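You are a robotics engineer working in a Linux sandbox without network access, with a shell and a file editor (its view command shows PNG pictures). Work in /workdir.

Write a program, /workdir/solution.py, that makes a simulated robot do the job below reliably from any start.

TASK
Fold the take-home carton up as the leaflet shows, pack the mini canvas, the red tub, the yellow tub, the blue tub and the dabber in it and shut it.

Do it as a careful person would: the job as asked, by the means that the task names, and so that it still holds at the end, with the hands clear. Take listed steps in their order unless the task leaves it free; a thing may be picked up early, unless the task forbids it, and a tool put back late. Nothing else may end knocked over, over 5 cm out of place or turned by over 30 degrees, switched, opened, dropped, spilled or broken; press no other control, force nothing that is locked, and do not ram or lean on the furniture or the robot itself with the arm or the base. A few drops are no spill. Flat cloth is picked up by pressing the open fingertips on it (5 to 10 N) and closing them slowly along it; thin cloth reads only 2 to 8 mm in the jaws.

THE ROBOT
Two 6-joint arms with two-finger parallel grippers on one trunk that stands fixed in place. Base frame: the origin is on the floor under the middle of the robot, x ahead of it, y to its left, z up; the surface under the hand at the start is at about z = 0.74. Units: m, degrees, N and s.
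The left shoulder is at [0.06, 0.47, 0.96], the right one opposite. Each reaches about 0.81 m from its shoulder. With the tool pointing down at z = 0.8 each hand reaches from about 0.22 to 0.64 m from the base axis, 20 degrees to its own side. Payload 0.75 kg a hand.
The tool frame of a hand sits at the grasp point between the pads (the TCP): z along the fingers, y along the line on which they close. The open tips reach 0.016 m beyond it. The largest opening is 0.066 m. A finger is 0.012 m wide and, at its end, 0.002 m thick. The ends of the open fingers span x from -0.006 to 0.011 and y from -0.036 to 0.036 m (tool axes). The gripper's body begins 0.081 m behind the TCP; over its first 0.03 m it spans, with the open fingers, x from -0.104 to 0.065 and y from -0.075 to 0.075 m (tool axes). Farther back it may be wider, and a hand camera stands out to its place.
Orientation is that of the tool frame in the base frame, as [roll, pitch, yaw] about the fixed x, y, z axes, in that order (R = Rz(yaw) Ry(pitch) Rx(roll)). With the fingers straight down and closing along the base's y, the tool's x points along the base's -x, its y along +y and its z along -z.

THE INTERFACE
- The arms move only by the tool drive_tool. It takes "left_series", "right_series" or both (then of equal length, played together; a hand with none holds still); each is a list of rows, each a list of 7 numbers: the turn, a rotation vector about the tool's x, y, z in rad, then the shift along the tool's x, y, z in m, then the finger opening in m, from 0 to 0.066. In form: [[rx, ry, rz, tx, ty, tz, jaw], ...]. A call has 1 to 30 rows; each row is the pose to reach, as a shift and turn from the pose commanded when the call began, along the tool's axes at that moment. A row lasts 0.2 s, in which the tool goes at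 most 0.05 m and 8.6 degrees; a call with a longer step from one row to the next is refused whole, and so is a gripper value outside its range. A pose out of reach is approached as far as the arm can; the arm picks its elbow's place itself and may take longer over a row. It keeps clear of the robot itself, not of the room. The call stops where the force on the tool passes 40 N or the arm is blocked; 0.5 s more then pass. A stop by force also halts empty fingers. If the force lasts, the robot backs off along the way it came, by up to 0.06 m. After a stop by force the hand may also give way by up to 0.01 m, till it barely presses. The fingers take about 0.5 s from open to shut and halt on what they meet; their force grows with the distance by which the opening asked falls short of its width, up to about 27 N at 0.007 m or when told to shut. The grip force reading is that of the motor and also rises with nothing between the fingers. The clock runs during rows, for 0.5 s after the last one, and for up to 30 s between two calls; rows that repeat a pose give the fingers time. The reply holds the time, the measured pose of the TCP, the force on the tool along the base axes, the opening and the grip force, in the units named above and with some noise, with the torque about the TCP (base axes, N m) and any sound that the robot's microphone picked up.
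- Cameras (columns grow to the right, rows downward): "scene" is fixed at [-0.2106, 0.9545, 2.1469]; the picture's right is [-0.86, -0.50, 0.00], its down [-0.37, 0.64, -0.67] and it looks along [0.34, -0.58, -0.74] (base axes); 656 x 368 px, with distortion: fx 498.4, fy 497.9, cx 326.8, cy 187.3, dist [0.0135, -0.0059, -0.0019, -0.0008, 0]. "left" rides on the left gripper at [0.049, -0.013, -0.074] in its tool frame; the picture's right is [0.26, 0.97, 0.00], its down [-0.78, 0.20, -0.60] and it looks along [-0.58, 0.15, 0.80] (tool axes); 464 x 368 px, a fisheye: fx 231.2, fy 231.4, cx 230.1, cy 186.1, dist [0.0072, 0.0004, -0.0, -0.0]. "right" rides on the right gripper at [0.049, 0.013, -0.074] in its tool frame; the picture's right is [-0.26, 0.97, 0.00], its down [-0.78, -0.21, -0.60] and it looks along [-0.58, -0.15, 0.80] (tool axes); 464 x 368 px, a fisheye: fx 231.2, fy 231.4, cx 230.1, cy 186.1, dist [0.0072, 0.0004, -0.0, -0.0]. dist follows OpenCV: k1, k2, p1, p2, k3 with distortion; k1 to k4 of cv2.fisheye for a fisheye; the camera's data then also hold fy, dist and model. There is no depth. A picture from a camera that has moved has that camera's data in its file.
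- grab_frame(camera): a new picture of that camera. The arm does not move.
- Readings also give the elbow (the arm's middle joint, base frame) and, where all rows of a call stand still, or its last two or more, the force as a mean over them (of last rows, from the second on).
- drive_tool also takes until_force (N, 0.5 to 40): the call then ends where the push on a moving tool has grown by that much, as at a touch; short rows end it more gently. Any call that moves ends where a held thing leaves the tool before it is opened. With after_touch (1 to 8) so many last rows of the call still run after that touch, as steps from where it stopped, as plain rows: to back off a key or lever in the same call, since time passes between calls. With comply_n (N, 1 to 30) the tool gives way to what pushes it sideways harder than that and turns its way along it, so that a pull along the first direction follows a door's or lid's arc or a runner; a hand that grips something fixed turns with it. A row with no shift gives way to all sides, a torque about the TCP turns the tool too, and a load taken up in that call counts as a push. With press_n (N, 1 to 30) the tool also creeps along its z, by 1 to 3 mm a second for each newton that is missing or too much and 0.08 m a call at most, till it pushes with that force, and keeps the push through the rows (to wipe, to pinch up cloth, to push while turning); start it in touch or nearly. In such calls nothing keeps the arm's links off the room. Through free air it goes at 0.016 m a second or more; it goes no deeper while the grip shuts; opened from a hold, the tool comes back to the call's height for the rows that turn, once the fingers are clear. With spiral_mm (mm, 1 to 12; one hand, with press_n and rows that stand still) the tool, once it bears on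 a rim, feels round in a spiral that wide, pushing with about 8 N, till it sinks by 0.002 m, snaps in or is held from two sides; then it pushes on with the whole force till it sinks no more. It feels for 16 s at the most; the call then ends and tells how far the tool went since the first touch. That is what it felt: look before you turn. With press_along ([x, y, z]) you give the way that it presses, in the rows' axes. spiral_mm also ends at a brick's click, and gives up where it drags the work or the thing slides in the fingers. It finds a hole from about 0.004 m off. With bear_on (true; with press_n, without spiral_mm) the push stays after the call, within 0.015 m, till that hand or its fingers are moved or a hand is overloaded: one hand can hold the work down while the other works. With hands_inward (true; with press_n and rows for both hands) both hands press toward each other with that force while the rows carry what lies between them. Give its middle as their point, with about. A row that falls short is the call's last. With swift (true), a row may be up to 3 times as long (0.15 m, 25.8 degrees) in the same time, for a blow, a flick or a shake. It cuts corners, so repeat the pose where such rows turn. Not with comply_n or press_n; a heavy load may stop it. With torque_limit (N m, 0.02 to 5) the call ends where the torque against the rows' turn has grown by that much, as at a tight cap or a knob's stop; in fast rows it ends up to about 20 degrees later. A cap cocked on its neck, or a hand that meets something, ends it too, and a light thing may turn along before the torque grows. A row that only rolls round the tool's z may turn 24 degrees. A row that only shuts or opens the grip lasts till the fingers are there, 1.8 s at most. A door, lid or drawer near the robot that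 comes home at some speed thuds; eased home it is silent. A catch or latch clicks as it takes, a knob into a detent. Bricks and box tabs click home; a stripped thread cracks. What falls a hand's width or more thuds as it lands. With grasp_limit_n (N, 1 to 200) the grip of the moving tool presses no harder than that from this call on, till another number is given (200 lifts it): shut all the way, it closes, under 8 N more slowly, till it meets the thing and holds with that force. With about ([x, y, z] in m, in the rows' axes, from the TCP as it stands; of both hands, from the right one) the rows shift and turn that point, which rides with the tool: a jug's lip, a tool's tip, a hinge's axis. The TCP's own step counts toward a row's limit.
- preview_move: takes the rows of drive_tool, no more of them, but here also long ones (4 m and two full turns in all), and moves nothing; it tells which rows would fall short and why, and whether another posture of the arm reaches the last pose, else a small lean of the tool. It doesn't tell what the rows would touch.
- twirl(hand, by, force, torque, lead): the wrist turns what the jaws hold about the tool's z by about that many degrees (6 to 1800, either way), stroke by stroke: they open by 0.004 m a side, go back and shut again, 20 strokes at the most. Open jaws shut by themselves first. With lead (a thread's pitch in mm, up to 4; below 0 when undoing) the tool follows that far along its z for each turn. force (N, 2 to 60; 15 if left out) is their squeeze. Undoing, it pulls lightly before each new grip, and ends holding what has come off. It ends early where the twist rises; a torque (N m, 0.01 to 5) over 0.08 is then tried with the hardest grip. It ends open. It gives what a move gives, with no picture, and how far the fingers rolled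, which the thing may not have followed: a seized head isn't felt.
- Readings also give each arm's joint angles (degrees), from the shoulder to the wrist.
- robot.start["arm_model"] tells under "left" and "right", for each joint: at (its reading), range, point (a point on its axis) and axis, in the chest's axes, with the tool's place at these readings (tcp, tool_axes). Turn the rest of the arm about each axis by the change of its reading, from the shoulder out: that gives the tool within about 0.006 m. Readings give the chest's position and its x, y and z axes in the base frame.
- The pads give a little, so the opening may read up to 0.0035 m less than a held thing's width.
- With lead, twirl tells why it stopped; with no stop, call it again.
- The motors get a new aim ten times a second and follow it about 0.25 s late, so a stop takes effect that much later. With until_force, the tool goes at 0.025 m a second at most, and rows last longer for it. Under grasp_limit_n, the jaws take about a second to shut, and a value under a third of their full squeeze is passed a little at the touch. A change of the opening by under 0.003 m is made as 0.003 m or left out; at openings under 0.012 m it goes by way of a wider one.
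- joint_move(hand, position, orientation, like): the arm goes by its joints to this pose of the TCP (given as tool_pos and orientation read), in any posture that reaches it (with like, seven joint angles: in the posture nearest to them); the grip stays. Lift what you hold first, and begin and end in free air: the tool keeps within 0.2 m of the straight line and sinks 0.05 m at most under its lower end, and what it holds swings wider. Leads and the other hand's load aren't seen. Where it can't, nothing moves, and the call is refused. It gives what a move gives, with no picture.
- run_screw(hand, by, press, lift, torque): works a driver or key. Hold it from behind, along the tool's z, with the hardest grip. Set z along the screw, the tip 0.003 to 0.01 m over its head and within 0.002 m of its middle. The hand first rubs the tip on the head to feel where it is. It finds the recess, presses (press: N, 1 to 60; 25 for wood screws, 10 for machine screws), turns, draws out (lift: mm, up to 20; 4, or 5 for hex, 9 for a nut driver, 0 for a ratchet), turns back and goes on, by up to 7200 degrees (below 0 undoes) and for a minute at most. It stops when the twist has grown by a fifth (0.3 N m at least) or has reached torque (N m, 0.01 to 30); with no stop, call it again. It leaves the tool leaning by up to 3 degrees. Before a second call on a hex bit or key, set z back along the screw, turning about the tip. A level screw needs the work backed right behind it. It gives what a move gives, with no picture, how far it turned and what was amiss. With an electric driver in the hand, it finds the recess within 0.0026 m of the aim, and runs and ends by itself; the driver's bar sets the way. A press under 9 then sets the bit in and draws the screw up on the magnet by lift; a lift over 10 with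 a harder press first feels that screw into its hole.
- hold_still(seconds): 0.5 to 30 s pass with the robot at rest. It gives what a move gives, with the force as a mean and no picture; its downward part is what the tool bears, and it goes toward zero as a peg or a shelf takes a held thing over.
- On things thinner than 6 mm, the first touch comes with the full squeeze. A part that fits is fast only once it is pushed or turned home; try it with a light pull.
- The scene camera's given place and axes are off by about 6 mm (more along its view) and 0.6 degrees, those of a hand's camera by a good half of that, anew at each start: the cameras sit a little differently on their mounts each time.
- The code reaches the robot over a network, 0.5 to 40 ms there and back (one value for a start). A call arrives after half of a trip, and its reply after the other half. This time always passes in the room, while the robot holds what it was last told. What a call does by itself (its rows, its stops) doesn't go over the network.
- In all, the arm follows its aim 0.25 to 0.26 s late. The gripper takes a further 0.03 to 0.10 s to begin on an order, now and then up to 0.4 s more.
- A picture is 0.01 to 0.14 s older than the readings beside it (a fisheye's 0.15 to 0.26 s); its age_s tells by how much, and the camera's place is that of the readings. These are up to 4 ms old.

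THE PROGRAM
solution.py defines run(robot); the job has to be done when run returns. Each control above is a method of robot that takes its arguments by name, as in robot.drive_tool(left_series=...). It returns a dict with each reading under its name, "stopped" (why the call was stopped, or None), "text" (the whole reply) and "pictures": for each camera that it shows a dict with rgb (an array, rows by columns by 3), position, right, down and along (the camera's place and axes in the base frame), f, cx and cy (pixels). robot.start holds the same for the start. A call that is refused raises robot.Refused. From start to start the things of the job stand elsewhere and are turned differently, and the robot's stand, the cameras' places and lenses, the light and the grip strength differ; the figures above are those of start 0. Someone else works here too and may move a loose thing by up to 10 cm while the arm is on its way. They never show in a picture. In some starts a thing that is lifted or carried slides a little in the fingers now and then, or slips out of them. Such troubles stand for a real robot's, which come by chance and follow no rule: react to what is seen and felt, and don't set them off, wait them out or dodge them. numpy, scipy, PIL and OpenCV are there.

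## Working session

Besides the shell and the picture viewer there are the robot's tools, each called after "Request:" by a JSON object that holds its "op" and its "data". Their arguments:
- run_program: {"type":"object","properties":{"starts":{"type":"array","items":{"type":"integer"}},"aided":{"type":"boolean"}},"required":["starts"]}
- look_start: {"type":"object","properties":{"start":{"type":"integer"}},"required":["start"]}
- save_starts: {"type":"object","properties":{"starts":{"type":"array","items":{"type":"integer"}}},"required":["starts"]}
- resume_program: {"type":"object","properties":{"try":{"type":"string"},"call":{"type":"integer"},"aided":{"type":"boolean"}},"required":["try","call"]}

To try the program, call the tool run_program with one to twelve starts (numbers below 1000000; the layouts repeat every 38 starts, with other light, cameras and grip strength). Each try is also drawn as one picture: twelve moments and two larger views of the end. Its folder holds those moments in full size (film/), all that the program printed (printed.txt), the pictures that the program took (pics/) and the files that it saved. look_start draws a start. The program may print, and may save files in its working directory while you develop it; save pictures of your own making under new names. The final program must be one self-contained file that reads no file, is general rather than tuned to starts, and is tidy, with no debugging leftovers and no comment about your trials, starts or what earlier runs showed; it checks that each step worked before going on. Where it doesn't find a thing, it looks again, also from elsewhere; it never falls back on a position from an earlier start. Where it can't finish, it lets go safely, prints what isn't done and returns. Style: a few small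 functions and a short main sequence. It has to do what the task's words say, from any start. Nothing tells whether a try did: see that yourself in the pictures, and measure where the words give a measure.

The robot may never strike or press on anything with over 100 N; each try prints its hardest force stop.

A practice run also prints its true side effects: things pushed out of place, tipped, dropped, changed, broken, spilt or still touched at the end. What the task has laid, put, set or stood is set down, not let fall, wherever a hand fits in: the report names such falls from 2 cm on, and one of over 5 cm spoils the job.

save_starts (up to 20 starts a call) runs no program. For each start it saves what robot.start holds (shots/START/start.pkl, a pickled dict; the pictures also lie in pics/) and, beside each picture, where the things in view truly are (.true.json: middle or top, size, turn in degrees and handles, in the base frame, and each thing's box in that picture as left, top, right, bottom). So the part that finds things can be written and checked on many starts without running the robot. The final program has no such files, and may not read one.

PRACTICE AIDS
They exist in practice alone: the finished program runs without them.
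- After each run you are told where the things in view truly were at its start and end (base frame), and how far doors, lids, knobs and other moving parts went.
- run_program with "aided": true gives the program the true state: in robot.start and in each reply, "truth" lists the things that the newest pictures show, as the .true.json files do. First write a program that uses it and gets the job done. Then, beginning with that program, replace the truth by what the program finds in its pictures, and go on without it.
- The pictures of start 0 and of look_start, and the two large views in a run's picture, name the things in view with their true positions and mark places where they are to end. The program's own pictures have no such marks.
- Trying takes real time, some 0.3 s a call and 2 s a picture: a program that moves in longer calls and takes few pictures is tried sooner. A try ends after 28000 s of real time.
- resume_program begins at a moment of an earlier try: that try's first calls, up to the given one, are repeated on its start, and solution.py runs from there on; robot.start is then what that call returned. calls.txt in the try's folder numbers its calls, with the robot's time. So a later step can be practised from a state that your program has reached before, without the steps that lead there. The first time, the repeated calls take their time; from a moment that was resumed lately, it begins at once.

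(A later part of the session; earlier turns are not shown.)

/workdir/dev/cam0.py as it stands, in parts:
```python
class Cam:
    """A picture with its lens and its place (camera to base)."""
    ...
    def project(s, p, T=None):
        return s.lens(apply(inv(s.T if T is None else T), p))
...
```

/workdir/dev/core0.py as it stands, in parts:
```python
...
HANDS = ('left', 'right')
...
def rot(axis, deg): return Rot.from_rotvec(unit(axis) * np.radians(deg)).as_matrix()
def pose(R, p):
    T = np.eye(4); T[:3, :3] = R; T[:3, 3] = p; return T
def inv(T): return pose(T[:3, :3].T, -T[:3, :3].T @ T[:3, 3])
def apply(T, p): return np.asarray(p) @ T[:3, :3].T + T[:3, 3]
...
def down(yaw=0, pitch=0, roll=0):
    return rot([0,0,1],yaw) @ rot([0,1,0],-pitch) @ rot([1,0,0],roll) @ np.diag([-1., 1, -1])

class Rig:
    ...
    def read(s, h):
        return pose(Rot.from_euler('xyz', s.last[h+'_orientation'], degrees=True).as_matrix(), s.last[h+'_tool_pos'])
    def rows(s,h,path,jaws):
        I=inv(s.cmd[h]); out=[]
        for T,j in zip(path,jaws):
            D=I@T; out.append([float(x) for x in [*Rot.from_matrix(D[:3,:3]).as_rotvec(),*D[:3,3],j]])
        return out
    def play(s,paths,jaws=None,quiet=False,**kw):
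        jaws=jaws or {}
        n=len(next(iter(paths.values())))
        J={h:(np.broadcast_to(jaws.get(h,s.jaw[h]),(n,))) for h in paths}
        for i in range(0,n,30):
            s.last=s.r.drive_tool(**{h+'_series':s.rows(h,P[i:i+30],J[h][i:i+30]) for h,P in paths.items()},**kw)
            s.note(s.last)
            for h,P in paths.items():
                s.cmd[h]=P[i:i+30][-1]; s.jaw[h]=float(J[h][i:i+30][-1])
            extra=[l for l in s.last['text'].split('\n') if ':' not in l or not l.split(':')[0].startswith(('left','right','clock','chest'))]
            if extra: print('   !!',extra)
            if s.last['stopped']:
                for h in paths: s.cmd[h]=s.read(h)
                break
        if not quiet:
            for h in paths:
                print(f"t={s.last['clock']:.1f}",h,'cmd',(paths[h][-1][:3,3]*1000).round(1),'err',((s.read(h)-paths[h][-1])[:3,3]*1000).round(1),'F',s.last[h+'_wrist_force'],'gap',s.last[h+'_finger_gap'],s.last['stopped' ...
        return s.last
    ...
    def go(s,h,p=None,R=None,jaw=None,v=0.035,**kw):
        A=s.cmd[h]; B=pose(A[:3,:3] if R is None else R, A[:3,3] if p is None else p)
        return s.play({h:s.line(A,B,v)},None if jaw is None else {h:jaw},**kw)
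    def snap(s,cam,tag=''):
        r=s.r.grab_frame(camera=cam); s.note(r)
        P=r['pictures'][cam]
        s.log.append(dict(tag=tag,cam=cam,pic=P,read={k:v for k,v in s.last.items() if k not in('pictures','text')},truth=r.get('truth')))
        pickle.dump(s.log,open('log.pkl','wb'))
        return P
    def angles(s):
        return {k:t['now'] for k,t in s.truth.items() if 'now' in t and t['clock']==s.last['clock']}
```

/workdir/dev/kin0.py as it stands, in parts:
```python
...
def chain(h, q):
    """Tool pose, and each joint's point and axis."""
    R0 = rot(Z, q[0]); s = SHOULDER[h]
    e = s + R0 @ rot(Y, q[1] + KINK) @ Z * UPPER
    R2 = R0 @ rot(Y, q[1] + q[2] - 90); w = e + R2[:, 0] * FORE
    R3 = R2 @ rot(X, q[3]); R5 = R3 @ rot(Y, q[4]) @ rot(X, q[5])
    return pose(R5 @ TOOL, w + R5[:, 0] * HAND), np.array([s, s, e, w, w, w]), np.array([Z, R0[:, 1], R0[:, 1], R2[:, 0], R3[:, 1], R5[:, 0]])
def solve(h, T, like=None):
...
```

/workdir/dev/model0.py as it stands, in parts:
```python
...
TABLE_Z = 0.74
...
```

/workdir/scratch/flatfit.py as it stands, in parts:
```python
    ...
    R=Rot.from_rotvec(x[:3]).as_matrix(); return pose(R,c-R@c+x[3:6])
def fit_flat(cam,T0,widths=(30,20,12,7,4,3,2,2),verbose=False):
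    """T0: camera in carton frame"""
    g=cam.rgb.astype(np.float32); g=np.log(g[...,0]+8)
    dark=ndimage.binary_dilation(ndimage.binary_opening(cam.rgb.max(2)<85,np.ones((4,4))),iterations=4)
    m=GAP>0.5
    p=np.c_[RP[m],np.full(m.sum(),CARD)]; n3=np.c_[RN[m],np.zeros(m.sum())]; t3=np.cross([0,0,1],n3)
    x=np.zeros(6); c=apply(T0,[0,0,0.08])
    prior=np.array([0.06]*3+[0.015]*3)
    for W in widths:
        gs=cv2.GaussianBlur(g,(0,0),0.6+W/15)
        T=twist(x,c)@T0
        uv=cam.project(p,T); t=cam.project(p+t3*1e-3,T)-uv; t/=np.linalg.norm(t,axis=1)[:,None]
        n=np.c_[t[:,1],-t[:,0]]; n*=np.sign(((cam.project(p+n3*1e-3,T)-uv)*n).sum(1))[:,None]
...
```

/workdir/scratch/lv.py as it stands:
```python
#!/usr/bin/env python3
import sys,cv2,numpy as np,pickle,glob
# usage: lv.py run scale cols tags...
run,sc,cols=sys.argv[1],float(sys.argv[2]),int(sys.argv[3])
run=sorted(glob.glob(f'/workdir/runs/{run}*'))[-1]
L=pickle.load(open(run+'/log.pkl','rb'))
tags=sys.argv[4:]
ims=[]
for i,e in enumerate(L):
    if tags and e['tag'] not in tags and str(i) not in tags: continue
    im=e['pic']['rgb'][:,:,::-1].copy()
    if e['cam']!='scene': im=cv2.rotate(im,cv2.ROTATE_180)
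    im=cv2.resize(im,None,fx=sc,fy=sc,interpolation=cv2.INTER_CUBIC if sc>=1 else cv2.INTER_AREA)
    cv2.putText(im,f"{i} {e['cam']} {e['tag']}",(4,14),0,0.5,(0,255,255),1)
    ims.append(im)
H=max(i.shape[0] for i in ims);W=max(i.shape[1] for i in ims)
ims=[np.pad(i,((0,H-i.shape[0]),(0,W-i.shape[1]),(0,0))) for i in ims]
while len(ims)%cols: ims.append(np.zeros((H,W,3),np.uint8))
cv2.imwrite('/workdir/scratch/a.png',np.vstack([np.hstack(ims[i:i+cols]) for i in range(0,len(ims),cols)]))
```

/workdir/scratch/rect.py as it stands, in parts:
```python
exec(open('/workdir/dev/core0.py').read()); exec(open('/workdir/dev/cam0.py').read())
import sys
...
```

```bash
cd /workdir; cat > dev/lab0.py <<'EOF'
import builtins
_LOG=open('log.txt','w')
def print(*a):
    builtins.print(*a,file=_LOG); _LOG.flush()
np.set_printoptions(suppress=True,linewidth=200)
def finger_wire(gap):
    pts=[];tan=[]
    for s in(-1,1):
        d=np.linspace(2,50,20); pts.append(np.c_[-1.18-.346*d,s*(gap*500+.03+.092*d),16-d]); tan.append(np.tile([-.346*s,.092,-s],(20,1)))
        k=np.linspace(.2,.8,6); pts.append(np.c_[-1.18+9.75*k,s*(gap*500+.03)+0*k,16+0*k]); tan.append(np.tile([-s,0,0],(6,1)))
        d=np.linspace(2,35,20); pts.append(np.c_[8.57+.209*d,s*(gap*500+2.2+.406*d),16-d]); tan.append(np.tile([-.209*s,-.406,s],(20,1)))
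    return np.vstack(pts)/1000,np.vstack(tan)
def fit_mount(c,M0,gap):
    p,t3=finger_wire(gap); x=np.zeros(6); prior=np.array([.0035]*3+[.005]*3)
    M=lambda x: pose(Rot.from_rotvec(x[3:]).as_matrix()@M0[:3,:3],M0[:3,3]+x[:3])
    for W in [25,15,8,4,3,2]:
        uv=c.project(p,M(x)); t=c.project(p+t3*1e-4,M(x))-uv; t/=np.linalg.norm(t,axis=1)[:,None]; n=-np.c_[t[:,1],-t[:,0]]
        g=cv2.GaussianBlur(np.minimum(c.rgb.max(2),255 if W<5 else 110).astype(np.float32),(0,0),0.7)
        s=np.arange(-W-1,W+1.01,.5); q=(uv[:,None]+n[:,None]*s[None,:,None]).astype(np.float32)
        pr=cv2.remap(g,q[...,0],q[...,1],cv2.INTER_LINEAR); e0=np.clip(pr[:,2:]-pr[:,:-2],0,None); e=e0*(pr[:,1:-1]<170); s=s[1:-1]
        j=(e*np.exp(-.5*(s/W)**2)).argmax(1); w=(e0*(abs(np.arange(len(s))-j[:,None])<=3))**2
        tgt=uv+n*((w*s).sum(1)/(w.sum(1)+1e-9))[:,None]; ok=e.max(1)>5
        for it in range(6):
            f=lambda x:((c.project(p,M(x))-tgt)*n).sum(1)
            r=f(x); J=np.stack([(f(x+1e-5*np.eye(6)[i])-r)/1e-5 for i in range(6)],1)
            sg=max(.5,W/4); w=ok/(1+(r/sg)**2)/sg**2
            x=x-np.linalg.solve(J.T@(J*w[:,None])+np.diag(prior**-2),J.T@(w*r)+x/prior**2)
    return M(x),np.median(abs(f(x)))
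EOF
sed -n '/^NAMES/,/^def rectify/p' scratch/flatfit.py | grep -v '^def rectify' | sed 's/def fit_flat(cam,T0,/def fit_flat(cam,T0,skip=(),/; s/m=GAP>0.5/m=(GAP>0.5)\&~np.isin(NAMES,list(skip))/' >> dev/lab0.py
cat >> dev/lab0.py <<'EOF'
NICE={'left side':'sideL','right side':'sideR','left front ear':'fearL','right front ear':'fearR','left back ear':'bearL','right back ear':'bearR','front wall':'front','wall top':'top','inner wall':'inner','back wall':'back','lid':'lid','lid flap':'flap','left lid wing':'wingL','right lid wing':'wingR'}
TIPX=0.0037
def tip(side=0,gap=0.): return np.array([TIPX,side*(gap/2+0.001),0.016])
class Lab(Rig):
    def __init__(s,robot,mount=None):
        super().__init__(robot); s.M={}; s.dR={h:np.eye(3) for h in HANDS}; s.dp={h:np.zeros(3) for h in HANDS}
        for h in HANDS:
            if mount: s.M[h]=np.array(mount[h]); continue
            c=Cam(robot.start['pictures'][h]); s.M[h],e=fit_mount(c,inv(s.read(h))@c.T,s.last[h+'_finger_gap']); print('mount',h,e,s.M[h].round(5).tolist())
    @property
    def C(s):
        t=s.truth['carton']; return pose(rot(Z,t['yaw']),[*t['centre'][:2],TABLE_Z])
    def true(s,h):
        T=s.read(h); return pose(s.dR[h]@T[:3,:3],T[:3,3]+s.dp[h])
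    def see(s,h,tag='',skip=()):
        P=s.snap(h,tag); c=Cam(P); C=s.C
        T,info=fit_flat(c,inv(C)@s.true(h)@s.M[h],skip)
        T=C@T@inv(s.M[h]); R=s.read(h)
        good=info['n']>60 and info['n']>0.6*info['vis']
        if good: s.dR[h]=T[:3,:3]@R[:3,:3].T; s.dp[h]=T[:3,3]-R[:3,3]
        print('see',h,tag,info['n'],info['vis'],round(info['rms'],2),np.degrees(Rot.from_matrix(s.dR[h]).as_rotvec()).round(1),(s.dp[h]*1000).round(1),'sd',(np.sqrt(np.diag(info['cov']))[3:]*1000).round(1),'' if good else 'BAD')
    def at(s,p,R,pt):
        """world tool pose with tool point pt at carton point p (mm), R in the carton frame"""
        C=s.C; R=C[:3,:3]@R; return pose(R,apply(C,np.array(p)/1000)-R@pt)
    def raw(s,h,T): return pose(s.dR[h].T@T[:3,:3],T[:3,3]-s.dp[h])
    def put(s,h,T,jaw=None,n=2,v=0.035):
        W=s.raw(h,T); s.go(h,W[:3,3],W[:3,:3],jaw,v=v,quiet=True)
        for i in range(n):
            e=W[:3,3]-s.read(h)[:3,3]
            if np.linalg.norm(e)<0.0007: break
            s.go(h,s.cmd[h][:3,3]+e,quiet=True)
    def where(s,h,pt): return (apply(inv(s.C)@s.true(h),pt)*1000).round(1)
    def shift(s,h,d,v=0.01,**kw): return s.go(h,s.cmd[h][:3,3]+s.C[:3,:3]@np.array(d)/1000,v=v,quiet=True,**kw)
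    def state(s,tag,h,pt):
        a={NICE[k]:v for k,v in s.angles().items() if abs(v)>0.5}
        print(f"{tag} t={s.last['clock']:.1f} tip",s.where(h,pt),'F',(s.C[:3,:3].T@s.last[h+'_wrist_force']).round(0),a,s.truth['carton']['centre'],s.truth['carton']['yaw'],s.truth['carton']['tilt'],s.last['stopped'] or '')
def lean(az,tilt,roll=0):
    """Fingers pointing down, tipped by tilt toward azimuth az. roll 0: closing line level and camera underneath."""
    return rot(Z,az)@rot(Y,-tilt)@np.diag([-1.,1,-1])@rot(Z,roll)
EOF
cat > dev/e2.py <<'EOF'
def run(robot):
    g=Lab(robot)
    # left holds the back wall
    g.put('left',g.at([0,130,80],lean(-60,25),tip()),n=0); g.see('left','hover')
    g.put('left',g.at([0,130,25],lean(-60,25),tip()),n=1); g.see('left','hover')
    g.put('left',g.at([0,130,8],lean(-60,25),tip()),jaw=0.0); g.state('L above','left',tip())
    for k in range(5):
        g.shift('left',[0,0,-3]); g.state('L down','left',tip())
    # right: finger under near side
    R=lean(0,45,90); print(R)
    side=1 if R[2,1]<0 else -1
    gap=0.066; pt=tip(side,gap)
    g.put('right',g.at([-155,-40,60],R,pt),n=0); g.see('right','hover')
    g.put('right',g.at([-150,-40,15],R,pt),n=1); g.see('right','hover')
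    g.put('right',g.at([-147,-40,4],R,pt)); g.state('above','right',pt)
    for k in range(4):
        g.shift('right',[0,0,-2]); g.state('down','right',pt)
    g.snap('right','down')
    for k in range(10):
        g.shift('right',[3,0,0]); g.state('in','right',pt)
    g.snap('right','in')
    for k in range(6):
        g.shift('right',[0,0,3]); g.state('up','right',pt)
    g.snap('right','up'); g.snap('scene','up')
EOF
cat > b.sh <<'EOF'
#!/bin/bash
cd /workdir/dev; cat core0.py cam0.py model0.py kin0.py lab0.py "$@" > ../solution.py; python3 -m py_compile ../solution.py
EOF
chmod +x b.sh; ./b.sh e2.py
```

```text
(no output)
```

Request:
{"op": "run_program", "data": {"starts": [15], "aided": true}}

```text
start 15: the program ran to its end; ended at 32 s after 45 calls; force stops 0; side effects: th box back is still touched; picture: runs/004_start15/film.png
truly, at the start (base frame, m): take-home carton middle [0.418, -0.075, 0.741], turned 2.0 degrees; mini canvas middle [0.511, -0.337, 0.754], turned -70.0 degrees; take-home carton inside top [0.418, -0.073, 0.743], turned 2.0 degrees; red tub middle [0.462, 0.522, 0.756], turned 165.0 degrees; yellow tub middle [0.444, 0.453, 0.756], turned -155.0 degrees; blue tub middle [0.426, 0.383, 0.756], turned -115.0 degrees; dabber middle [0.401, -0.372, 0.754], turned 20.0 degrees; take-home carton left side middle [0.303, -0.08, 0.741], turned to 0.0 degrees (shut 90.0, open 0.0); take-home carton left front ear middle [0.308, -0.202, 0.741], turned to -0.0 degrees (shut 90.0, open 0.0); take-home carton left back ear middle [0.298, 0.04, 0.741], turned to 0.0 degrees (shut 90.0, open 0.0); take-home carton front wall middle [0.423, -0.196, 0.741], turned to -0.0 degrees (shut 90.0, open 0.0); take-home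 carton back wall middle [0.413, 0.046, 0.741], turned to -0.0 degrees (shut 90.0, open 0.0); take-home carton wall top middle [0.424, -0.223, 0.741], turned to -0.0 degrees (shut 90.0, open 0.0); take-home carton inner wall middle [0.425, -0.25, 0.741], turned to 0.0 degrees (shut 90.0, open 0.0); take-home carton right side middle [0.534, -0.07, 0.741], turned to 0.0 degrees (shut 90.0, open 0.0); take-home carton lid flap middle [0.404, 0.272, 0.741], turned to 0.0 degrees (shut 90.0, open 0.0)
truly, at the end (base frame, m): take-home carton middle [0.418, -0.076, 0.741], turned 2.0 degrees; mini canvas middle [0.511, -0.337, 0.754], turned -70.0 degrees; take-home carton inside top [0.418, -0.074, 0.743], turned 2.0 degrees; red tub middle [0.462, 0.522, 0.756], turned 165.0 degrees; yellow tub middle [0.444, 0.453, 0.756], turned -155.0 degrees; dabber middle [0.401, -0.372, 0.754], turned 20.0 degrees; take-home carton back wall middle [0.413, 0.045, 0.741], turned to -0.0 degrees (shut 90.0, open 0.0); take-home carton lid middle [0.409, 0.16, 0.742], turned to 0.0 degrees (shut 90.0, open 0.0); take-home carton left side middle [0.303, -0.081, 0.742], turned to 0.0 degrees (shut 90.0, open 0.0); take-home carton right back ear middle [0.529, 0.049, 0.742], turned to 0.0 degrees (shut 90.0, open 0.0); take-home carton left back ear middle [0.298, 0.039, 0.742], turned to 0.0 degrees (shut 90.0, open 0.0); take-home carton left front ear middle [0.308, -0.203, 0.742], turned to 0.0 degrees (shut 90.0, open 0.0); take-home carton right lid wing middle [0.514, 0.168, 0.742], turned to 0.0 degrees (shut 90.0, open 0.0); take-home carton left lid wing middle [0.303, 0.159, 0.742], turned to 0.0 degrees (shut 90.0, open 0.0); take-home carton front wall middle [0.424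, -0.197, 0.742], turned to 0.0 degrees (shut 90.0, open 0.0); take-home carton right side middle [0.534, -0.071, 0.742], turned to 0.0 degrees (shut 90.0, open 0.0)
truly, parts that move: take-home carton left side turns from 90 (shut) to 0 (open) degrees: 0 at the start, 0 to 0 on the way, 0 at the end; take-home carton left front ear turns from 90 (shut) to 0 (open) degrees: -0 at the start, -0 to -0 on the way, 0 at the end; take-home carton left back ear turns from 90 (shut) to 0 (open) degrees: 0 at the start, 0 to 0 on the way, 0 at the end; take-home carton front wall turns from 90 (shut) to 0 (open) degrees: -0 at the start, -0 to -0 on the way, 0 at the end; take-home carton back wall turns from 90 (shut) to 0 (open) degrees: -0 at the start, -0 to -0 on the way, -0 at the end; take-home carton wall top turns from 90 (shut) to 0 (open) degrees: -0 at the start, -0 to -0 on the way, -0 at the end; take-home carton inner wall turns from 90 (shut) to 0 (open) degrees: 0 at the start, 0 to 0 on the way, -0 at the end; take-home carton right side turns from 90 (shut) to 0 (open) degrees: 0 at the start, 0 to 0 on the way, 0 at the end
```

```bash
cd /workdir; cat runs/004*/log.txt; python3 scratch/lv.py 004 1.2 3 3 4 5 6 7
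```

```text
mount left 0.057531860192293414 [[0.25701, -0.7745, -0.57801, 0.0479], [0.96641, 0.20646, 0.15306, -0.0107], [0.00079, -0.59793, 0.80155, -0.07097], [0.0, 0.0, 0.0, 1.0]]
mount right 0.053944636105270435 [[-0.25369, -0.77685, -0.57632, 0.04302], [0.96728, -0.20232, -0.15307, 0.0102], [0.00231, -0.5963, 0.80276, -0.0722], [0.0, 0.0, 0.0, 1.0]]
see left hover 185 196 0.3 [-0.1  1.3  2.1] [-3.5  9.1 11.8] sd [1.2 0.4 0.3] 
see left hover 103 105 0.27 [-0.3 -0.4  1.7] [-0.9  0.7  0.7] sd [3.3 1.5 2.1] 
L above t=7.1 tip [ -0.1 132.2   4.9] F [ 6. -4. -4.] {} [0.418, -0.075, 0.742] 2.0 0 
L down t=7.8 tip [ -0.2 131.4   4.9] F [ 4. -2. -1.] {} [0.418, -0.074, 0.742] 2.0 0 
L down t=8.6 tip [  0.1 130.    5.6] F [ 1. -1.  1.] {} [0.418, -0.074, 0.742] 2.0 0 
L down t=9.3 tip [  0.5 128.9   6.2] F [-0.  2.  2.] {} [0.418, -0.074, 0.742] 2.0 0 
L down t=10.0 tip [  0.9 128.1   5.1] F [-2.  2.  4.] {} [0.418, -0.074, 0.741] 2.0 0 
L down t=10.7 tip [  1.9 128.3   5. ] F [-4.  4.  7.] {} [0.418, -0.075, 0.742] 2.0 0 
[[-0.          0.70710678  0.70710678]
 [ 1.          0.          0.        ]
 [-0.          0.70710678 -0.70710678]]
see right hover 159 159 0.21 [-0.5  1.9  0.4] [-2.9 -2.3 -1.6] sd [0.4 1.9 1.6] 
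see right hover 155 155 0.21 [-0.3  1.2 -0. ] [-2.3 -2.5 -2. ] sd [0.3 1.8 1.6] 
above t=17.7 tip [-144.7  -54.    76.3] F [1. 1. 4.] {} [0.418, -0.075, 0.741] 2.0 0 
down t=18.4 tip [-144.8  -53.7   75.6] F [1. 1. 3.] {} [0.418, -0.076, 0.741] 2.0 0 
down t=19.1 tip [-145.2  -53.4   73.8] F [0. 1. 3.] {} [0.418, -0.076, 0.741] 2.0 0 
down t=19.8 tip [-146.1  -54.5   72. ] F [-1. -0.  1.] {} [0.418, -0.076, 0.741] 2.0 0 
down t=20.5 tip [-146.2  -53.6   70.9] F [-0.  0.  2.] {} [0.418, -0.076, 0.741] 2.0 0 
in t=21.2 tip [-145.   -55.2   68.1] F [-1. -1.  2.] {} [0.418, -0.076, 0.741] 2.0 0 
in t=21.9 tip [-144.2  -56.1   66. ] F [-3. -4.  2.] {} [0.418, -0.076, 0.741] 2.0 0 
in t=22.6 tip [-141.3  -55.3   65.3] F [-3. -6.  1.] {} [0.418, -0.076, 0.741] 2.0 0 
in t=23.4 tip [-138.2  -54.4   63.8] F [-4. -5.  3.] {} [0.418, -0.076, 0.741] 2.0 0 
in t=24.3 tip [-135.   -53.1   62.8] F [-3. -4.  3.] {} [0.418, -0.076, 0.741] 2.0 0 
in t=25.0 tip [-132.9  -52.4   61.1] F [-3. -5.  2.] {} [0.418, -0.076, 0.741] 2.0 0 
in t=25.7 tip [-131.2  -51.1   61.2] F [-3. -6.  2.] {} [0.418, -0.076, 0.741] 2.0 0 
in t=26.4 tip [-127.5  -49.5   60.3] F [-4. -5.  1.] {} [0.418, -0.076, 0.741] 2.0 0 
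in t=27.1 tip [-124.8  -48.5   60. ] F [-3. -5.  2.] {} [0.418, -0.076, 0.741] 2.0 0 
in t=27.8 tip [-122.1  -47.8   59. ] F [-3. -6.  1.] {} [0.418, -0.076, 0.741] 2.0 0 
up t=28.5 tip [-122.3  -47.3   59.5] F [-3. -4. -1.] {} [0.418, -0.076, 0.741] 2.0 0 
up t=29.2 tip [-121.6  -47.6   60. ] F [-2. -3. -1.] {} [0.418, -0.076, 0.741] 2.0 0 
up t=29.9 tip [-121.5  -47.9   61. ] F [-1. -2. -3.] {} [0.418, -0.076, 0.741] 2.0 0 
up t=30.6 tip [-120.9  -47.5   62.4] F [-2. -0. -5.] {} [0.418, -0.076, 0.741] 2.0 0 
up t=31.3 tip [-120.1  -47.3   65.6] F [-1. -1. -6.] {} [0.418, -0.076, 0.741] 2.0 0 
up t=32.0 tip [-119.9  -46.5   68.4] F [-1. -1. -6.] {} [0.418, -0.076, 0.741] 2.0 0 
```

View /workdir/scratch/a.png

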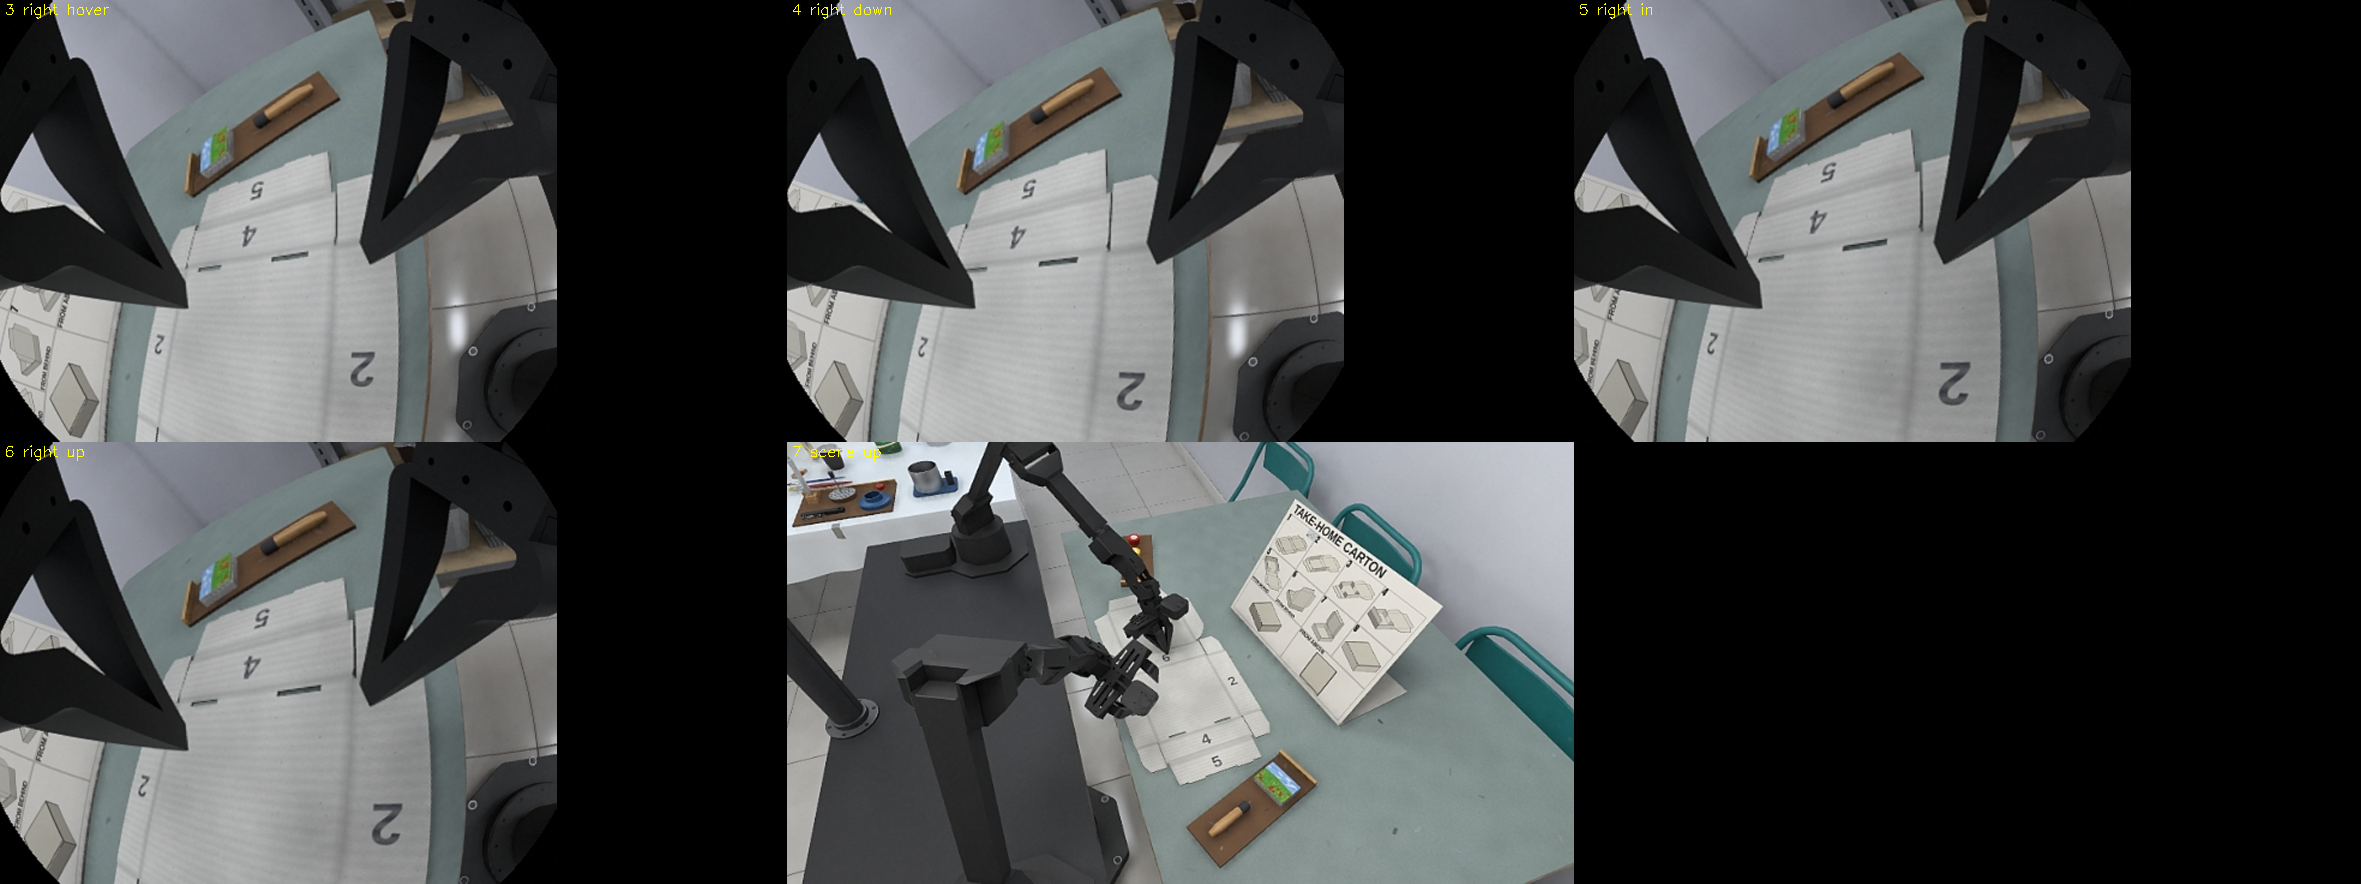

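```bash
cd /workdir; cat > dev/e3.py <<'EOF'
def run(robot):
    g=Lab(robot)
    def pv(h,T,tag):
        r=robot.preview_move(**{h+'_series':g.rows(h,[T],[0.066])}); q,L=solve(h,T); print(tag,'|',r['text'].replace('\n',' ')[:400],q.round(0),round(L,3)); return r
    R=lean(0,45,90); pt=tip(-1,0.066)
    r=pv('right',g.at([-147,-40,4],R,pt),'a'); print(r.keys())
    pv('right',g.at([-147,-40,4],lean(0,45,-90),tip(1,0.066)),'b')
    pv('right',g.at([-147,-40,4],lean(0,30,90),pt),'c')
    pv('right',g.at([-147,-40,4],lean(0,15,90),pt),'d')
    pv('right',g.at([147,-40,4],lean(180,45,90),pt),'e')
    pv('right',g.at([147,-40,4],lean(180,15,90),pt),'f')
    for x in (0.3,0.26,0.22,0.18,0.14):
      for z in (0.76,0.82):
        pv('right',pose(down(),[x,-0.15,z]),f'down {x} {z}')
    g.put('right',g.at([-147,-40,4],R,pt),n=0); print(g.last['text'])
EOF
./b.sh e3.py
```

```text
(no output)
```

Request:
{"op": "run_program", "data": {"starts": [15], "aided": true}}

```text
start 15: the program ran to its end; ended at 3 s after 17 calls; force stops 0; side effects: none; picture: runs/005_start15/film.png
truly, at the start (base frame, m): take-home carton middle [0.418, -0.075, 0.741], turned 2.0 degrees; mini canvas middle [0.511, -0.337, 0.754], turned -70.0 degrees; take-home carton inside top [0.418, -0.073, 0.743], turned 2.0 degrees; red tub middle [0.462, 0.522, 0.756], turned 165.0 degrees; yellow tub middle [0.444, 0.453, 0.756], turned -155.0 degrees; blue tub middle [0.426, 0.383, 0.756], turned -115.0 degrees; dabber middle [0.401, -0.372, 0.754], turned 20.0 degrees; take-home carton left side middle [0.303, -0.08, 0.741], turned to 0.0 degrees (shut 90.0, open 0.0); take-home carton left front ear middle [0.308, -0.202, 0.741], turned to -0.0 degrees (shut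 90.0, open 0.0); take-home carton left back ear middle [0.298, 0.04, 0.741], turned to 0.0 degrees (shut 90.0, open 0.0); take-home carton front wall middle [0.423, -0.196, 0.741], turned to -0.0 degrees (shut 90.0, open 0.0); take-home carton back wall middle [0.413, 0.046, 0.741], turned to -0.0 degrees (shut 90.0, open 0.0); take-home carton wall top middle [0.424, -0.223, 0.741], turned to -0.0 degrees (shut 90.0, open 0.0); take-home carton inner wall middle [0.425, -0.25, 0.741], turned to 0.0 degrees (shut 90.0, open 0.0); take-home carton right side middle [0.534, -0.07, 0.741], turned to 0.0 degrees (shut 90.0, open 0.0); take-home carton lid flap middle [0.404, 0.272, 0.741], turned to 0.0 degrees (shut 90.0, open 0.0)
truly, at the end (base frame, m): take-home carton middle [0.418, -0.075, 0.741], turned 2.0 degrees; mini canvas middle [0.511, -0.337, 0.754], turned -70.0 degrees; take-home carton inside top [0.418, -0.073, 0.743], turned 2.0 degrees; red tub middle [0.462, 0.522, 0.756], turned 165.0 degrees; yellow tub middle [0.444, 0.453, 0.756], turned -155.0 degrees; blue tub middle [0.426, 0.383, 0.756], turned -115.0 degrees; dabber middle [0.401, -0.372, 0.754], turned 20.0 degrees; take-home carton left side middle [0.303, -0.08, 0.741], turned to 0.0 degrees (shut 90.0, open 0.0); take-home carton left front ear middle [0.308, -0.202, 0.741], turned to -0.0 degrees (shut 90.0, open 0.0); take-home carton front wall middle [0.423, -0.196, 0.741], turned to -0.0 degrees (shut 90.0, open 0.0); take-home carton left back ear middle [0.298, 0.04, 0.741], turned to 0.0 degrees (shut 90.0, open 0.0); take-home carton wall top middle [0.424, -0.223, 0.741], turned to -0.0 degrees (shut 90.0, open 0.0); take-home carton inner wall middle [0.425, -0.25, 0.741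], turned to 0.0 degrees (shut 90.0, open 0.0); take-home carton back wall middle [0.413, 0.046, 0.741], turned to -0.0 degrees (shut 90.0, open 0.0); take-home carton right side middle [0.534, -0.07, 0.741], turned to 0.0 degrees (shut 90.0, open 0.0); take-home carton right front ear middle [0.539, -0.193, 0.741], turned to -0.0 degrees (shut 90.0, open 0.0)
truly, parts that move: take-home carton left side turns from 90 (shut) to 0 (open) degrees: 0 at the start, 0 to 0 on the way, 0 at the end; take-home carton left front ear turns from 90 (shut) to 0 (open) degrees: -0 at the start, -0 to -0 on the way, -0 at the end; take-home carton left back ear turns from 90 (shut) to 0 (open) degrees: 0 at the start, 0 to 0 on the way, 0 at the end; take-home carton front wall turns from 90 (shut) to 0 (open) degrees: -0 at the start, -0 to -0 on the way, -0 at the end; take-home carton back wall turns from 90 (shut) to 0 (open) degrees: -0 at the start, -0 to -0 on the way, -0 at the end; take-home carton wall top turns from 90 (shut) to 0 (open) degrees: -0 at the start, -0 to -0 on the way, -0 at the end; take-home carton inner wall turns from 90 (shut) to 0 (open) degrees: 0 at the start, 0 to 0 on the way, 0 at the end; take-home carton right side turns from 90 (shut) to 0 (open) degrees: 0 at the start, 0 to 0 on the way, 0 at the end
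```

```bash
cd /workdir; tail -n +3 runs/005*/log.txt
```

```text
a | right hand would fall short: row 1 (row 1: joint 6 at its end (1 is at the shoulder); short by 0.056 m and 27.0 degrees; no clear posture reaches the last pose from here; it does with the tool turned by [-1.0, 30.0, 1.0] degrees about the base axes) [  76.   32.  120.  -76.   44. -131.] 0.354
dict_keys(['stopped', 'text', 'right hand would fall short', 'truth', 'pictures'])
b | right hand would fall short: row 1 (row 1: the arm would meet the robot's body; short by 0.027 m and 14.0 degrees; no clear posture reaches the last pose from here; it does with the tool turned by [-15.0, 21.0, -15.0] degrees about the base axes) [ 76.  32. 118. -75.  45.  48.] 0.361
c | right hand would fall short: row 1 (row 1: joint 6 at its end (1 is at the shoulder); short by 0.029 m and 13.0 degrees; another posture of the arm reaches the last pose) [  69.   29.  116.  -54.   35. -158.] 0.369
d | every row is in reach [ 61.  30. 110. -23.  34. 168.] 0.394
e | right hand would fall short: row 1 (row 1: joint 2 at its end (1 is at the shoulder); short by 0.121 m and 43.0 degrees; no clear posture reaches the last pose from here) [ 30.  82.  11.  24. 126. -55.] 0.735
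f | right hand would fall short: row 1 (row 1: joint 2 at its end (1 is at the shoulder); short by 0.058 m and 19.0 degrees; no clear posture reaches the last pose from here; it does with the tool turned by [1.0, -30.0, -1.0] degrees about the base axes) [ 35.  79.  11.   8. 103. -57.] 0.643
down 0.3 0.76 | every row is in reach [ 53.  31. 109.   0.  41.  53.] 0.4
down 0.3 0.82 | every row is in reach [ 53.  23. 108.   0.  50.  53.] 0.404
down 0.26 0.76 | every row is in reach [ 58.  28. 114.   0.  38.  58.] 0.377
down 0.26 0.82 | every row is in reach [ 58.  19. 113.   0.  47.  58.] 0.382
down 0.22 0.76 | every row is in reach [ 63.  26. 119.   0.  35.  63.] 0.358
down 0.22 0.82 | every row is in reach [ 63.  17. 118.   0.  45.  63.] 0.363
down 0.18 0.76 | right hand would fall short: row 1 (row 1: the arm would meet the robot's body; short by 0.037 m and 0.0 degrees; no clear posture reaches the last pose from here) [ 69.  24. 123.   0.  33.  69.] 0.342
down 0.18 0.82 | right hand would fall short: row 1 (row 1: the arm would meet the robot's body; short by 0.013 m and 0.0 degrees; no clear posture reaches the last pose from here) [ 69.  15. 121.   0.  44.  69.] 0.347
down 0.14 0.76 | right hand would fall short: row 1 (row 1: the arm would meet the robot's body; short by 0.077 m and 0.0 degrees; no clear posture reaches the last pose from here) [ 76.  23. 125.   0.  32.  76.] 0.33
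down 0.14 0.82 | right hand would fall short: row 1 (row 1: the arm would meet the robot's body; short by 0.05 m and 0.0 degrees; no clear posture reaches the last pose from here) [ 76.  13. 124.   0.  43.  76.] 0.335
clock: 3.1
left_tool_pos: [0.3422, 0.2398, 1.0287]
left_orientation: [179.3, -0.9, 179.8]
left_wrist_force: [0.1, 1.6, -0.8]
left_ft_torque: [0.03, -0.07, 0.03]
left_finger_gap: 0.0659
left_grasp_force: 0.0
left_joint angles: [39.2, 2.0, 0.0, 93.6, 0.0, 85.6, 39.0]
left_elbow: [0.1138, 0.426, 1.2581]
right_tool_pos: [0.3057, -0.1088, 0.8385]
right_orientation: [146.2, 6.9, 115.9]
right_wrist_force: [0.6, 1.4, 3.6]
right_ft_torque: [-0.08, -0.02, -0.06]
right_finger_gap: 0.0659
right_grasp_force: 0.0
right_joint angles: [67.5, 19.2, 0.0, 118.2, -55.7, 32.5, 175.0]
right_elbow: [0.119, -0.3271, 1.2239]
right hand out of reach, approached as far as the arm can: row 11 (row 11: joint 6 at its end (1 is at the shoulder); short by 0.013 m and 6.0 degrees)
right joints allow a turn about the tool's z of: [0.0, -350.0]
chest position: [0.0001, 0.0002, 0.9599]
chest axes: [[1.0, 0.0, 0.0], [0.0, 1.0, 0.0], [0.0, 0.0, 1.0]]
```

```bash
cd /workdir; python3 - <<'EOF'
s=open('dev/lab0.py').read()
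s=s.replace("""        W=s.raw(h,T); s.go(h,W[:3,3],W[:3,:3],jaw,v=v,quiet=True)
""","""        W=s.raw(h,T); A=s.cmd[h]; q0=solve(h,A)[0]; q1,L=solve(h,W)
        if L>0.6 or abs(q1[5])>170: print('  reach?',h,q1.round(0),round(L,3))
        for k in range(1,90):
            P=[pose(chain(h,q0+(q1-q0)*t)[0][:3,:3] if t<1 else W[:3,:3],A[:3,3]+(W[:3,3]-A[:3,3])*t) for t in np.arange(1,k+1)/k]
            if all(np.linalg.norm((b-a)[:3,3])<v and Rot.from_matrix(a[:3,:3].T@b[:3,:3]).magnitude()<0.14 for a,b in zip([A]+P,P)): break
        s.play({h:P},None if jaw is None else {h:jaw},quiet=True)
""")
open('dev/lab0.py','w').write(s)
s=open('dev/core0.py').read()
s=s.replace("if ':' not in l or not l.split(':')[0].startswith(('left','right','clock','chest'))]","if not l.startswith(('left_','right_','clock','chest','left joints','right joints'))]")
s=s.replace("            if s.last['stopped']:","            if s.last['stopped'] or 'out of reach' in s.last['text']:")
open('dev/core0.py','w').write(s)
EOF
cat > dev/e2.py <<'EOF'
def run(robot):
    g=Lab(robot)
    g.put('left',g.at([0,130,80],lean(-60,25),tip()),n=0); g.see('left','hover')
    g.put('left',g.at([0,130,25],lean(-60,25),tip()),n=1); g.see('left','hover')
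    g.put('left',g.at([0,130,8],lean(-60,25),tip()),jaw=0.0); g.state('L above','left',tip())
    g.shift('left',[0,0,-18]); g.state('L down','left',tip())
    R=lean(0,30,-90)
    side=1 if R[2,1]<0 else -1
    gap=0.066; pt=tip(side,gap)
    g.put('right',g.at([-155,-40,60],R,pt),n=0); g.see('right','hover')
    g.put('right',g.at([-150,-40,15],R,pt),n=1); g.see('right','hover')
    g.put('right',g.at([-147,-40,4],R,pt)); g.state('above','right',pt)
    for k in range(4):
        g.shift('right',[0,0,-2]); g.state('down','right',pt)
    g.snap('right','down')
    for k in range(6):
        g.shift('right',[3,0,0]); g.state('in','right',pt)
    g.snap('right','in')
    for k in range(8):
        g.shift('right',[1,0,3]); g.state('up','right',pt)
    g.snap('right','up'); g.snap('scene','up')
EOF
./b.sh e2.py
```

```text
(no output)
```

Request:
{"op": "run_program", "data": {"starts": [15], "aided": true}}

```text
start 15: the program ran to its end; ended at 28 s after 39 calls; force stops 0; side effects: th box back is still touched; picture: runs/006_start15/film.png
truly, at the start (base frame, m): take-home carton middle [0.418, -0.075, 0.741], turned 2.0 degrees; mini canvas middle [0.511, -0.337, 0.754], turned -70.0 degrees; take-home carton inside top [0.418, -0.073, 0.743], turned 2.0 degrees; red tub middle [0.462, 0.522, 0.756], turned 165.0 degrees; yellow tub middle [0.444, 0.453, 0.756], turned -155.0 degrees; blue tub middle [0.426, 0.383, 0.756], turned -115.0 degrees; dabber middle [0.401, -0.372, 0.754], turned 20.0 degrees; take-home carton left side middle [0.303, -0.08, 0.741], turned to 0.0 degrees (shut 90.0, open 0.0); take-home carton left front ear middle [0.308, -0.202, 0.741], turned to -0.0 degrees (shut 90.0, open 0.0); take-home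 carton left back ear middle [0.298, 0.04, 0.741], turned to 0.0 degrees (shut 90.0, open 0.0); take-home carton front wall middle [0.423, -0.196, 0.741], turned to -0.0 degrees (shut 90.0, open 0.0); take-home carton back wall middle [0.413, 0.046, 0.741], turned to -0.0 degrees (shut 90.0, open 0.0); take-home carton wall top middle [0.424, -0.223, 0.741], turned to -0.0 degrees (shut 90.0, open 0.0); take-home carton inner wall middle [0.425, -0.25, 0.741], turned to 0.0 degrees (shut 90.0, open 0.0); take-home carton right side middle [0.534, -0.07, 0.741], turned to 0.0 degrees (shut 90.0, open 0.0); take-home carton lid flap middle [0.404, 0.272, 0.741], turned to 0.0 degrees (shut 90.0, open 0.0)
truly, at the end (base frame, m): take-home carton middle [0.432, -0.084, 0.741], turned 4.0 degrees; mini canvas middle [0.511, -0.337, 0.754], turned -70.0 degrees; take-home carton inside top [0.432, -0.082, 0.743], turned 4.0 degrees; red tub middle [0.462, 0.522, 0.756], turned 165.0 degrees; yellow tub middle [0.444, 0.453, 0.756], turned -155.0 degrees; blue tub middle [0.426, 0.383, 0.756], turned -115.0 degrees; dabber middle [0.401, -0.372, 0.754], turned 20.0 degrees; take-home carton back wall middle [0.423, 0.037, 0.741], turned to -0.0 degrees (shut 90.0, open 0.0); take-home carton left side middle [0.316, -0.092, 0.741], turned to -0.0 degrees (shut 90.0, open 0.0); take-home carton left front ear middle [0.326, -0.214, 0.742], turned to 0.0 degrees (shut 90.0, open 0.0); take-home carton lid middle [0.414, 0.152, 0.742], turned to 0.0 degrees (shut 90.0, open 0.0); take-home carton right back ear middle [0.538, 0.045, 0.742], turned to 0.0 degrees (shut 90.0, open 0.0); take-home carton left back ear middle [0.307, 0.028, 0.742], turned to 0.0 degrees (shut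 90.0, open 0.0); take-home carton front wall middle [0.441, -0.204, 0.742], turned to -0.0 degrees (shut 90.0, open 0.0); take-home carton right lid wing middle [0.519, 0.163, 0.742], turned to 0.0 degrees (shut 90.0, open 0.0); take-home carton left lid wing middle [0.308, 0.147, 0.742], turned to 0.0 degrees (shut 90.0, open 0.0)
truly, parts that move: take-home carton left side turns from 90 (shut) to 0 (open) degrees: 0 at the start, 0 to 0 on the way, -0 at the end; take-home carton left front ear turns from 90 (shut) to 0 (open) degrees: -0 at the start, -0 to -0 on the way, 0 at the end; take-home carton left back ear turns from 90 (shut) to 0 (open) degrees: 0 at the start, 0 to 0 on the way, 0 at the end; take-home carton front wall turns from 90 (shut) to 0 (open) degrees: -0 at the start, -0 to -0 on the way, -0 at the end; take-home carton back wall turns from 90 (shut) to 0 (open) degrees: -0 at the start, -0 to -0 on the way, -0 at the end; take-home carton wall top turns from 90 (shut) to 0 (open) degrees: -0 at the start, -0 to -0 on the way, -0 at the end; take-home carton inner wall turns from 90 (shut) to 0 (open) degrees: 0 at the start, 0 to 0 on the way, 0 at the end; take-home carton right side turns from 90 (shut) to 0 (open) degrees: 0 at the start, 0 to 0 on the way, 0 at the end
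```

```bash
cd /workdir; tail -n +3 runs/006*/log.txt; python3 scratch/lv.py 006 1 3 4 5 6
```

```text
see left hover 178 188 0.32 [-1.1  1.   0.4] [0.5 1.3 1.9] sd [1.3 0.4 0.3] 
see left hover 108 110 0.26 [-0.4 -0.6  1.3] [ 1.8 -0.5  2.6] sd [2.4 1.2 0.8] 
L above t=7.1 tip [  0.8 130.9   7. ] F [-6.  6.  2.] {} [0.418, -0.075, 0.742] 2.0 0 
L down t=8.0 tip [  0.9 130.5   6.6] F [-8.  9. 19.] {} [0.424, -0.081, 0.742] 2.0 0 
see right hover 235 247 0.34 [ 0.2  1.5 -2.4] [-2.7 -3.   0.8] sd [0.2 0.8 0.5] 
see right hover 208 212 0.3 [-0.6  1.1 -0.5] [-2.4 -2.4 -1. ] sd [0.1 0.7 0.4] 
above t=15.2 tip [-147.   -40.6    3.2] F [-2. -5.  3.] {} [0.425, -0.082, 0.741] 2.0 0 
down t=15.9 tip [-147.3  -40.6    2.1] F [-2. -6.  4.] {} [0.425, -0.082, 0.741] 2.0 0 
down t=16.7 tip [-146.8  -40.1    1.5] F [-2. -4.  6.] {} [0.425, -0.082, 0.741] 2.0 0 
down t=17.4 tip [-146.2  -39.3    1.1] F [-6. -7. 13.] {} [0.425, -0.082, 0.741] 2.0 0 
down t=18.1 tip [-146.2  -39.2    1. ] F [ -7. -10.  18.] {} [0.425, -0.082, 0.741] 2.0 0 
in t=18.8 tip [-146.2  -39.2    1.1] F [-11. -13.  21.] {} [0.425, -0.082, 0.741] 2.0 0 
in t=19.5 tip [-146.2  -39.2    1. ] F [-12. -13.  20.] {} [0.425, -0.082, 0.741] 2.0 0 
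in t=20.2 tip [-146.   -39.1    1. ] F [-14. -15.  22.] {} [0.425, -0.082, 0.741] 2.0 0 
in t=20.9 tip [-145.9  -37.9    1.2] F [-18. -18.  25.] {} [0.425, -0.083, 0.741] 2.0 0 
in t=21.6 tip [-144.1  -36.2    1.3] F [-18. -17.  24.] {} [0.425, -0.083, 0.741] 2.0 0 
in t=22.3 tip [-141.8  -34.     1.5] F [-18. -16.  23.] {} [0.425, -0.083, 0.741] 2.0 0 
up t=23.1 tip [-140.5  -33.     1.2] F [-9. -7. 10.] {} [0.425, -0.083, 0.742] 2.0 0 
up t=23.8 tip [-140.5  -29.6    1.4] F [-7. -5.  6.] {} [0.429, -0.083, 0.742] 3.0 0 
up t=24.6 tip [-141.2  -28.1    1.5] F [-5. -3. -0.] {} [0.43, -0.083, 0.742] 4.0 0 
up t=25.3 tip [-140.7  -29.6    1.2] F [-4. -1. -3.] {} [0.431, -0.084, 0.741] 4.0 0 
up t=26.0 tip [-140.3  -31.5    1.3] F [-2.  0. -7.] {} [0.431, -0.084, 0.742] 4.0 0 
up t=26.7 tip [-137.9  -32.9    4.6] F [-1. -1. -6.] {} [0.432, -0.084, 0.741] 4.0 0 
up t=27.4 tip [-135.1  -34.1    8. ] F [-2. -1. -6.] {} [0.432, -0.084, 0.741] 4.0 0 
up t=28.1 tip [-134.6  -34.    10.7] F [-1. -0. -5.] {} [0.432, -0.084, 0.741] 4.0 0 
```

View /workdir/scratch/a.png

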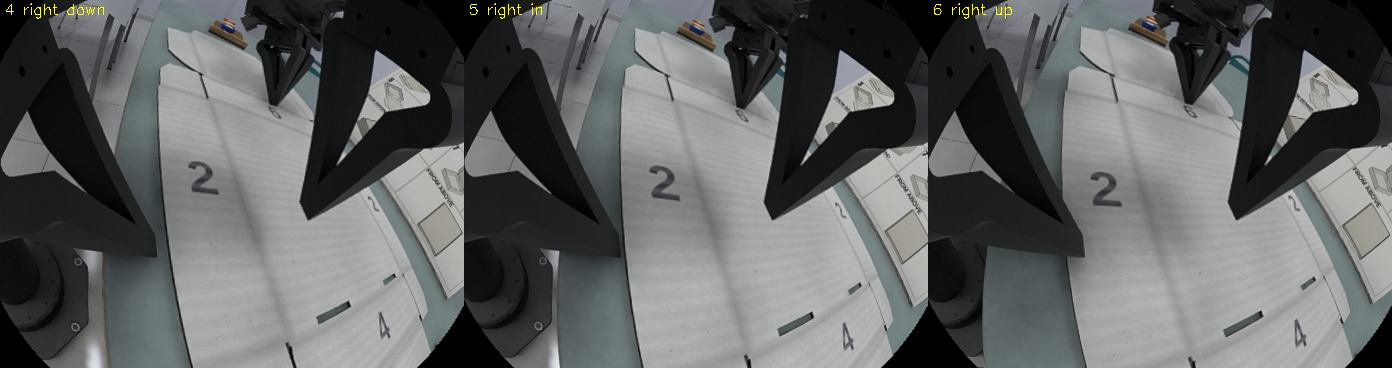

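```bash
cd /workdir; cat > dev/e4.py <<'EOF'
def run(robot):
    g=Lab(robot)
    Rr=lambda a: lean(0,a,-90)     # a>0: outer (near) finger lower
    R=Rr(2); so=1 if R[0,1]<0 else -1
    gap=0.066; pi=tip(-so,gap); po=tip(so,gap)
    g.put('right',g.at([-82,-20,60],R,pi),n=0); g.see('right','hover')
    g.put('right',g.at([-82,-20,15],R,pi),n=1); g.see('right','hover')
    g.put('right',g.at([-82,-20,7],R,pi)); g.state('above','right',pi); print(g.where('right',po))
    for k in range(3):
        g.shift('right',[0,0,-2]); g.state('down','right',pi)
    g.see('right','down'); g.state('down','right',pi); print(g.where('right',po))
    for gp in (0.060,0.056,0.052):
        g.go('right',jaw=gp,quiet=True); g.state(f'close {g.last["right_finger_gap"]} {g.last["right_grasp_force"]}','right',tip(-so,g.last["right_finger_gap"]))
    g.see('right','closed')
    gp=0.052
    for k in range(8):
        T=g.cmd['right']; c=apply(T,tip(-so,gp)); Q=rot(g.C[:3,1],4)
        g.play({'right':[pose(Q,c-Q@c)@T]},quiet=True); g.state(f'roll {g.last["right_finger_gap"]} {g.last["right_grasp_force"]}','right',tip(so,g.last["right_finger_gap"]))
        if k in (2,7): g.snap('right','roll')
    g.go('right',jaw=0.066,quiet=True); g.state('open','right',pi)
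    g.snap('right','open')
EOF
./b.sh e4.py
```

```text
(no output)
```

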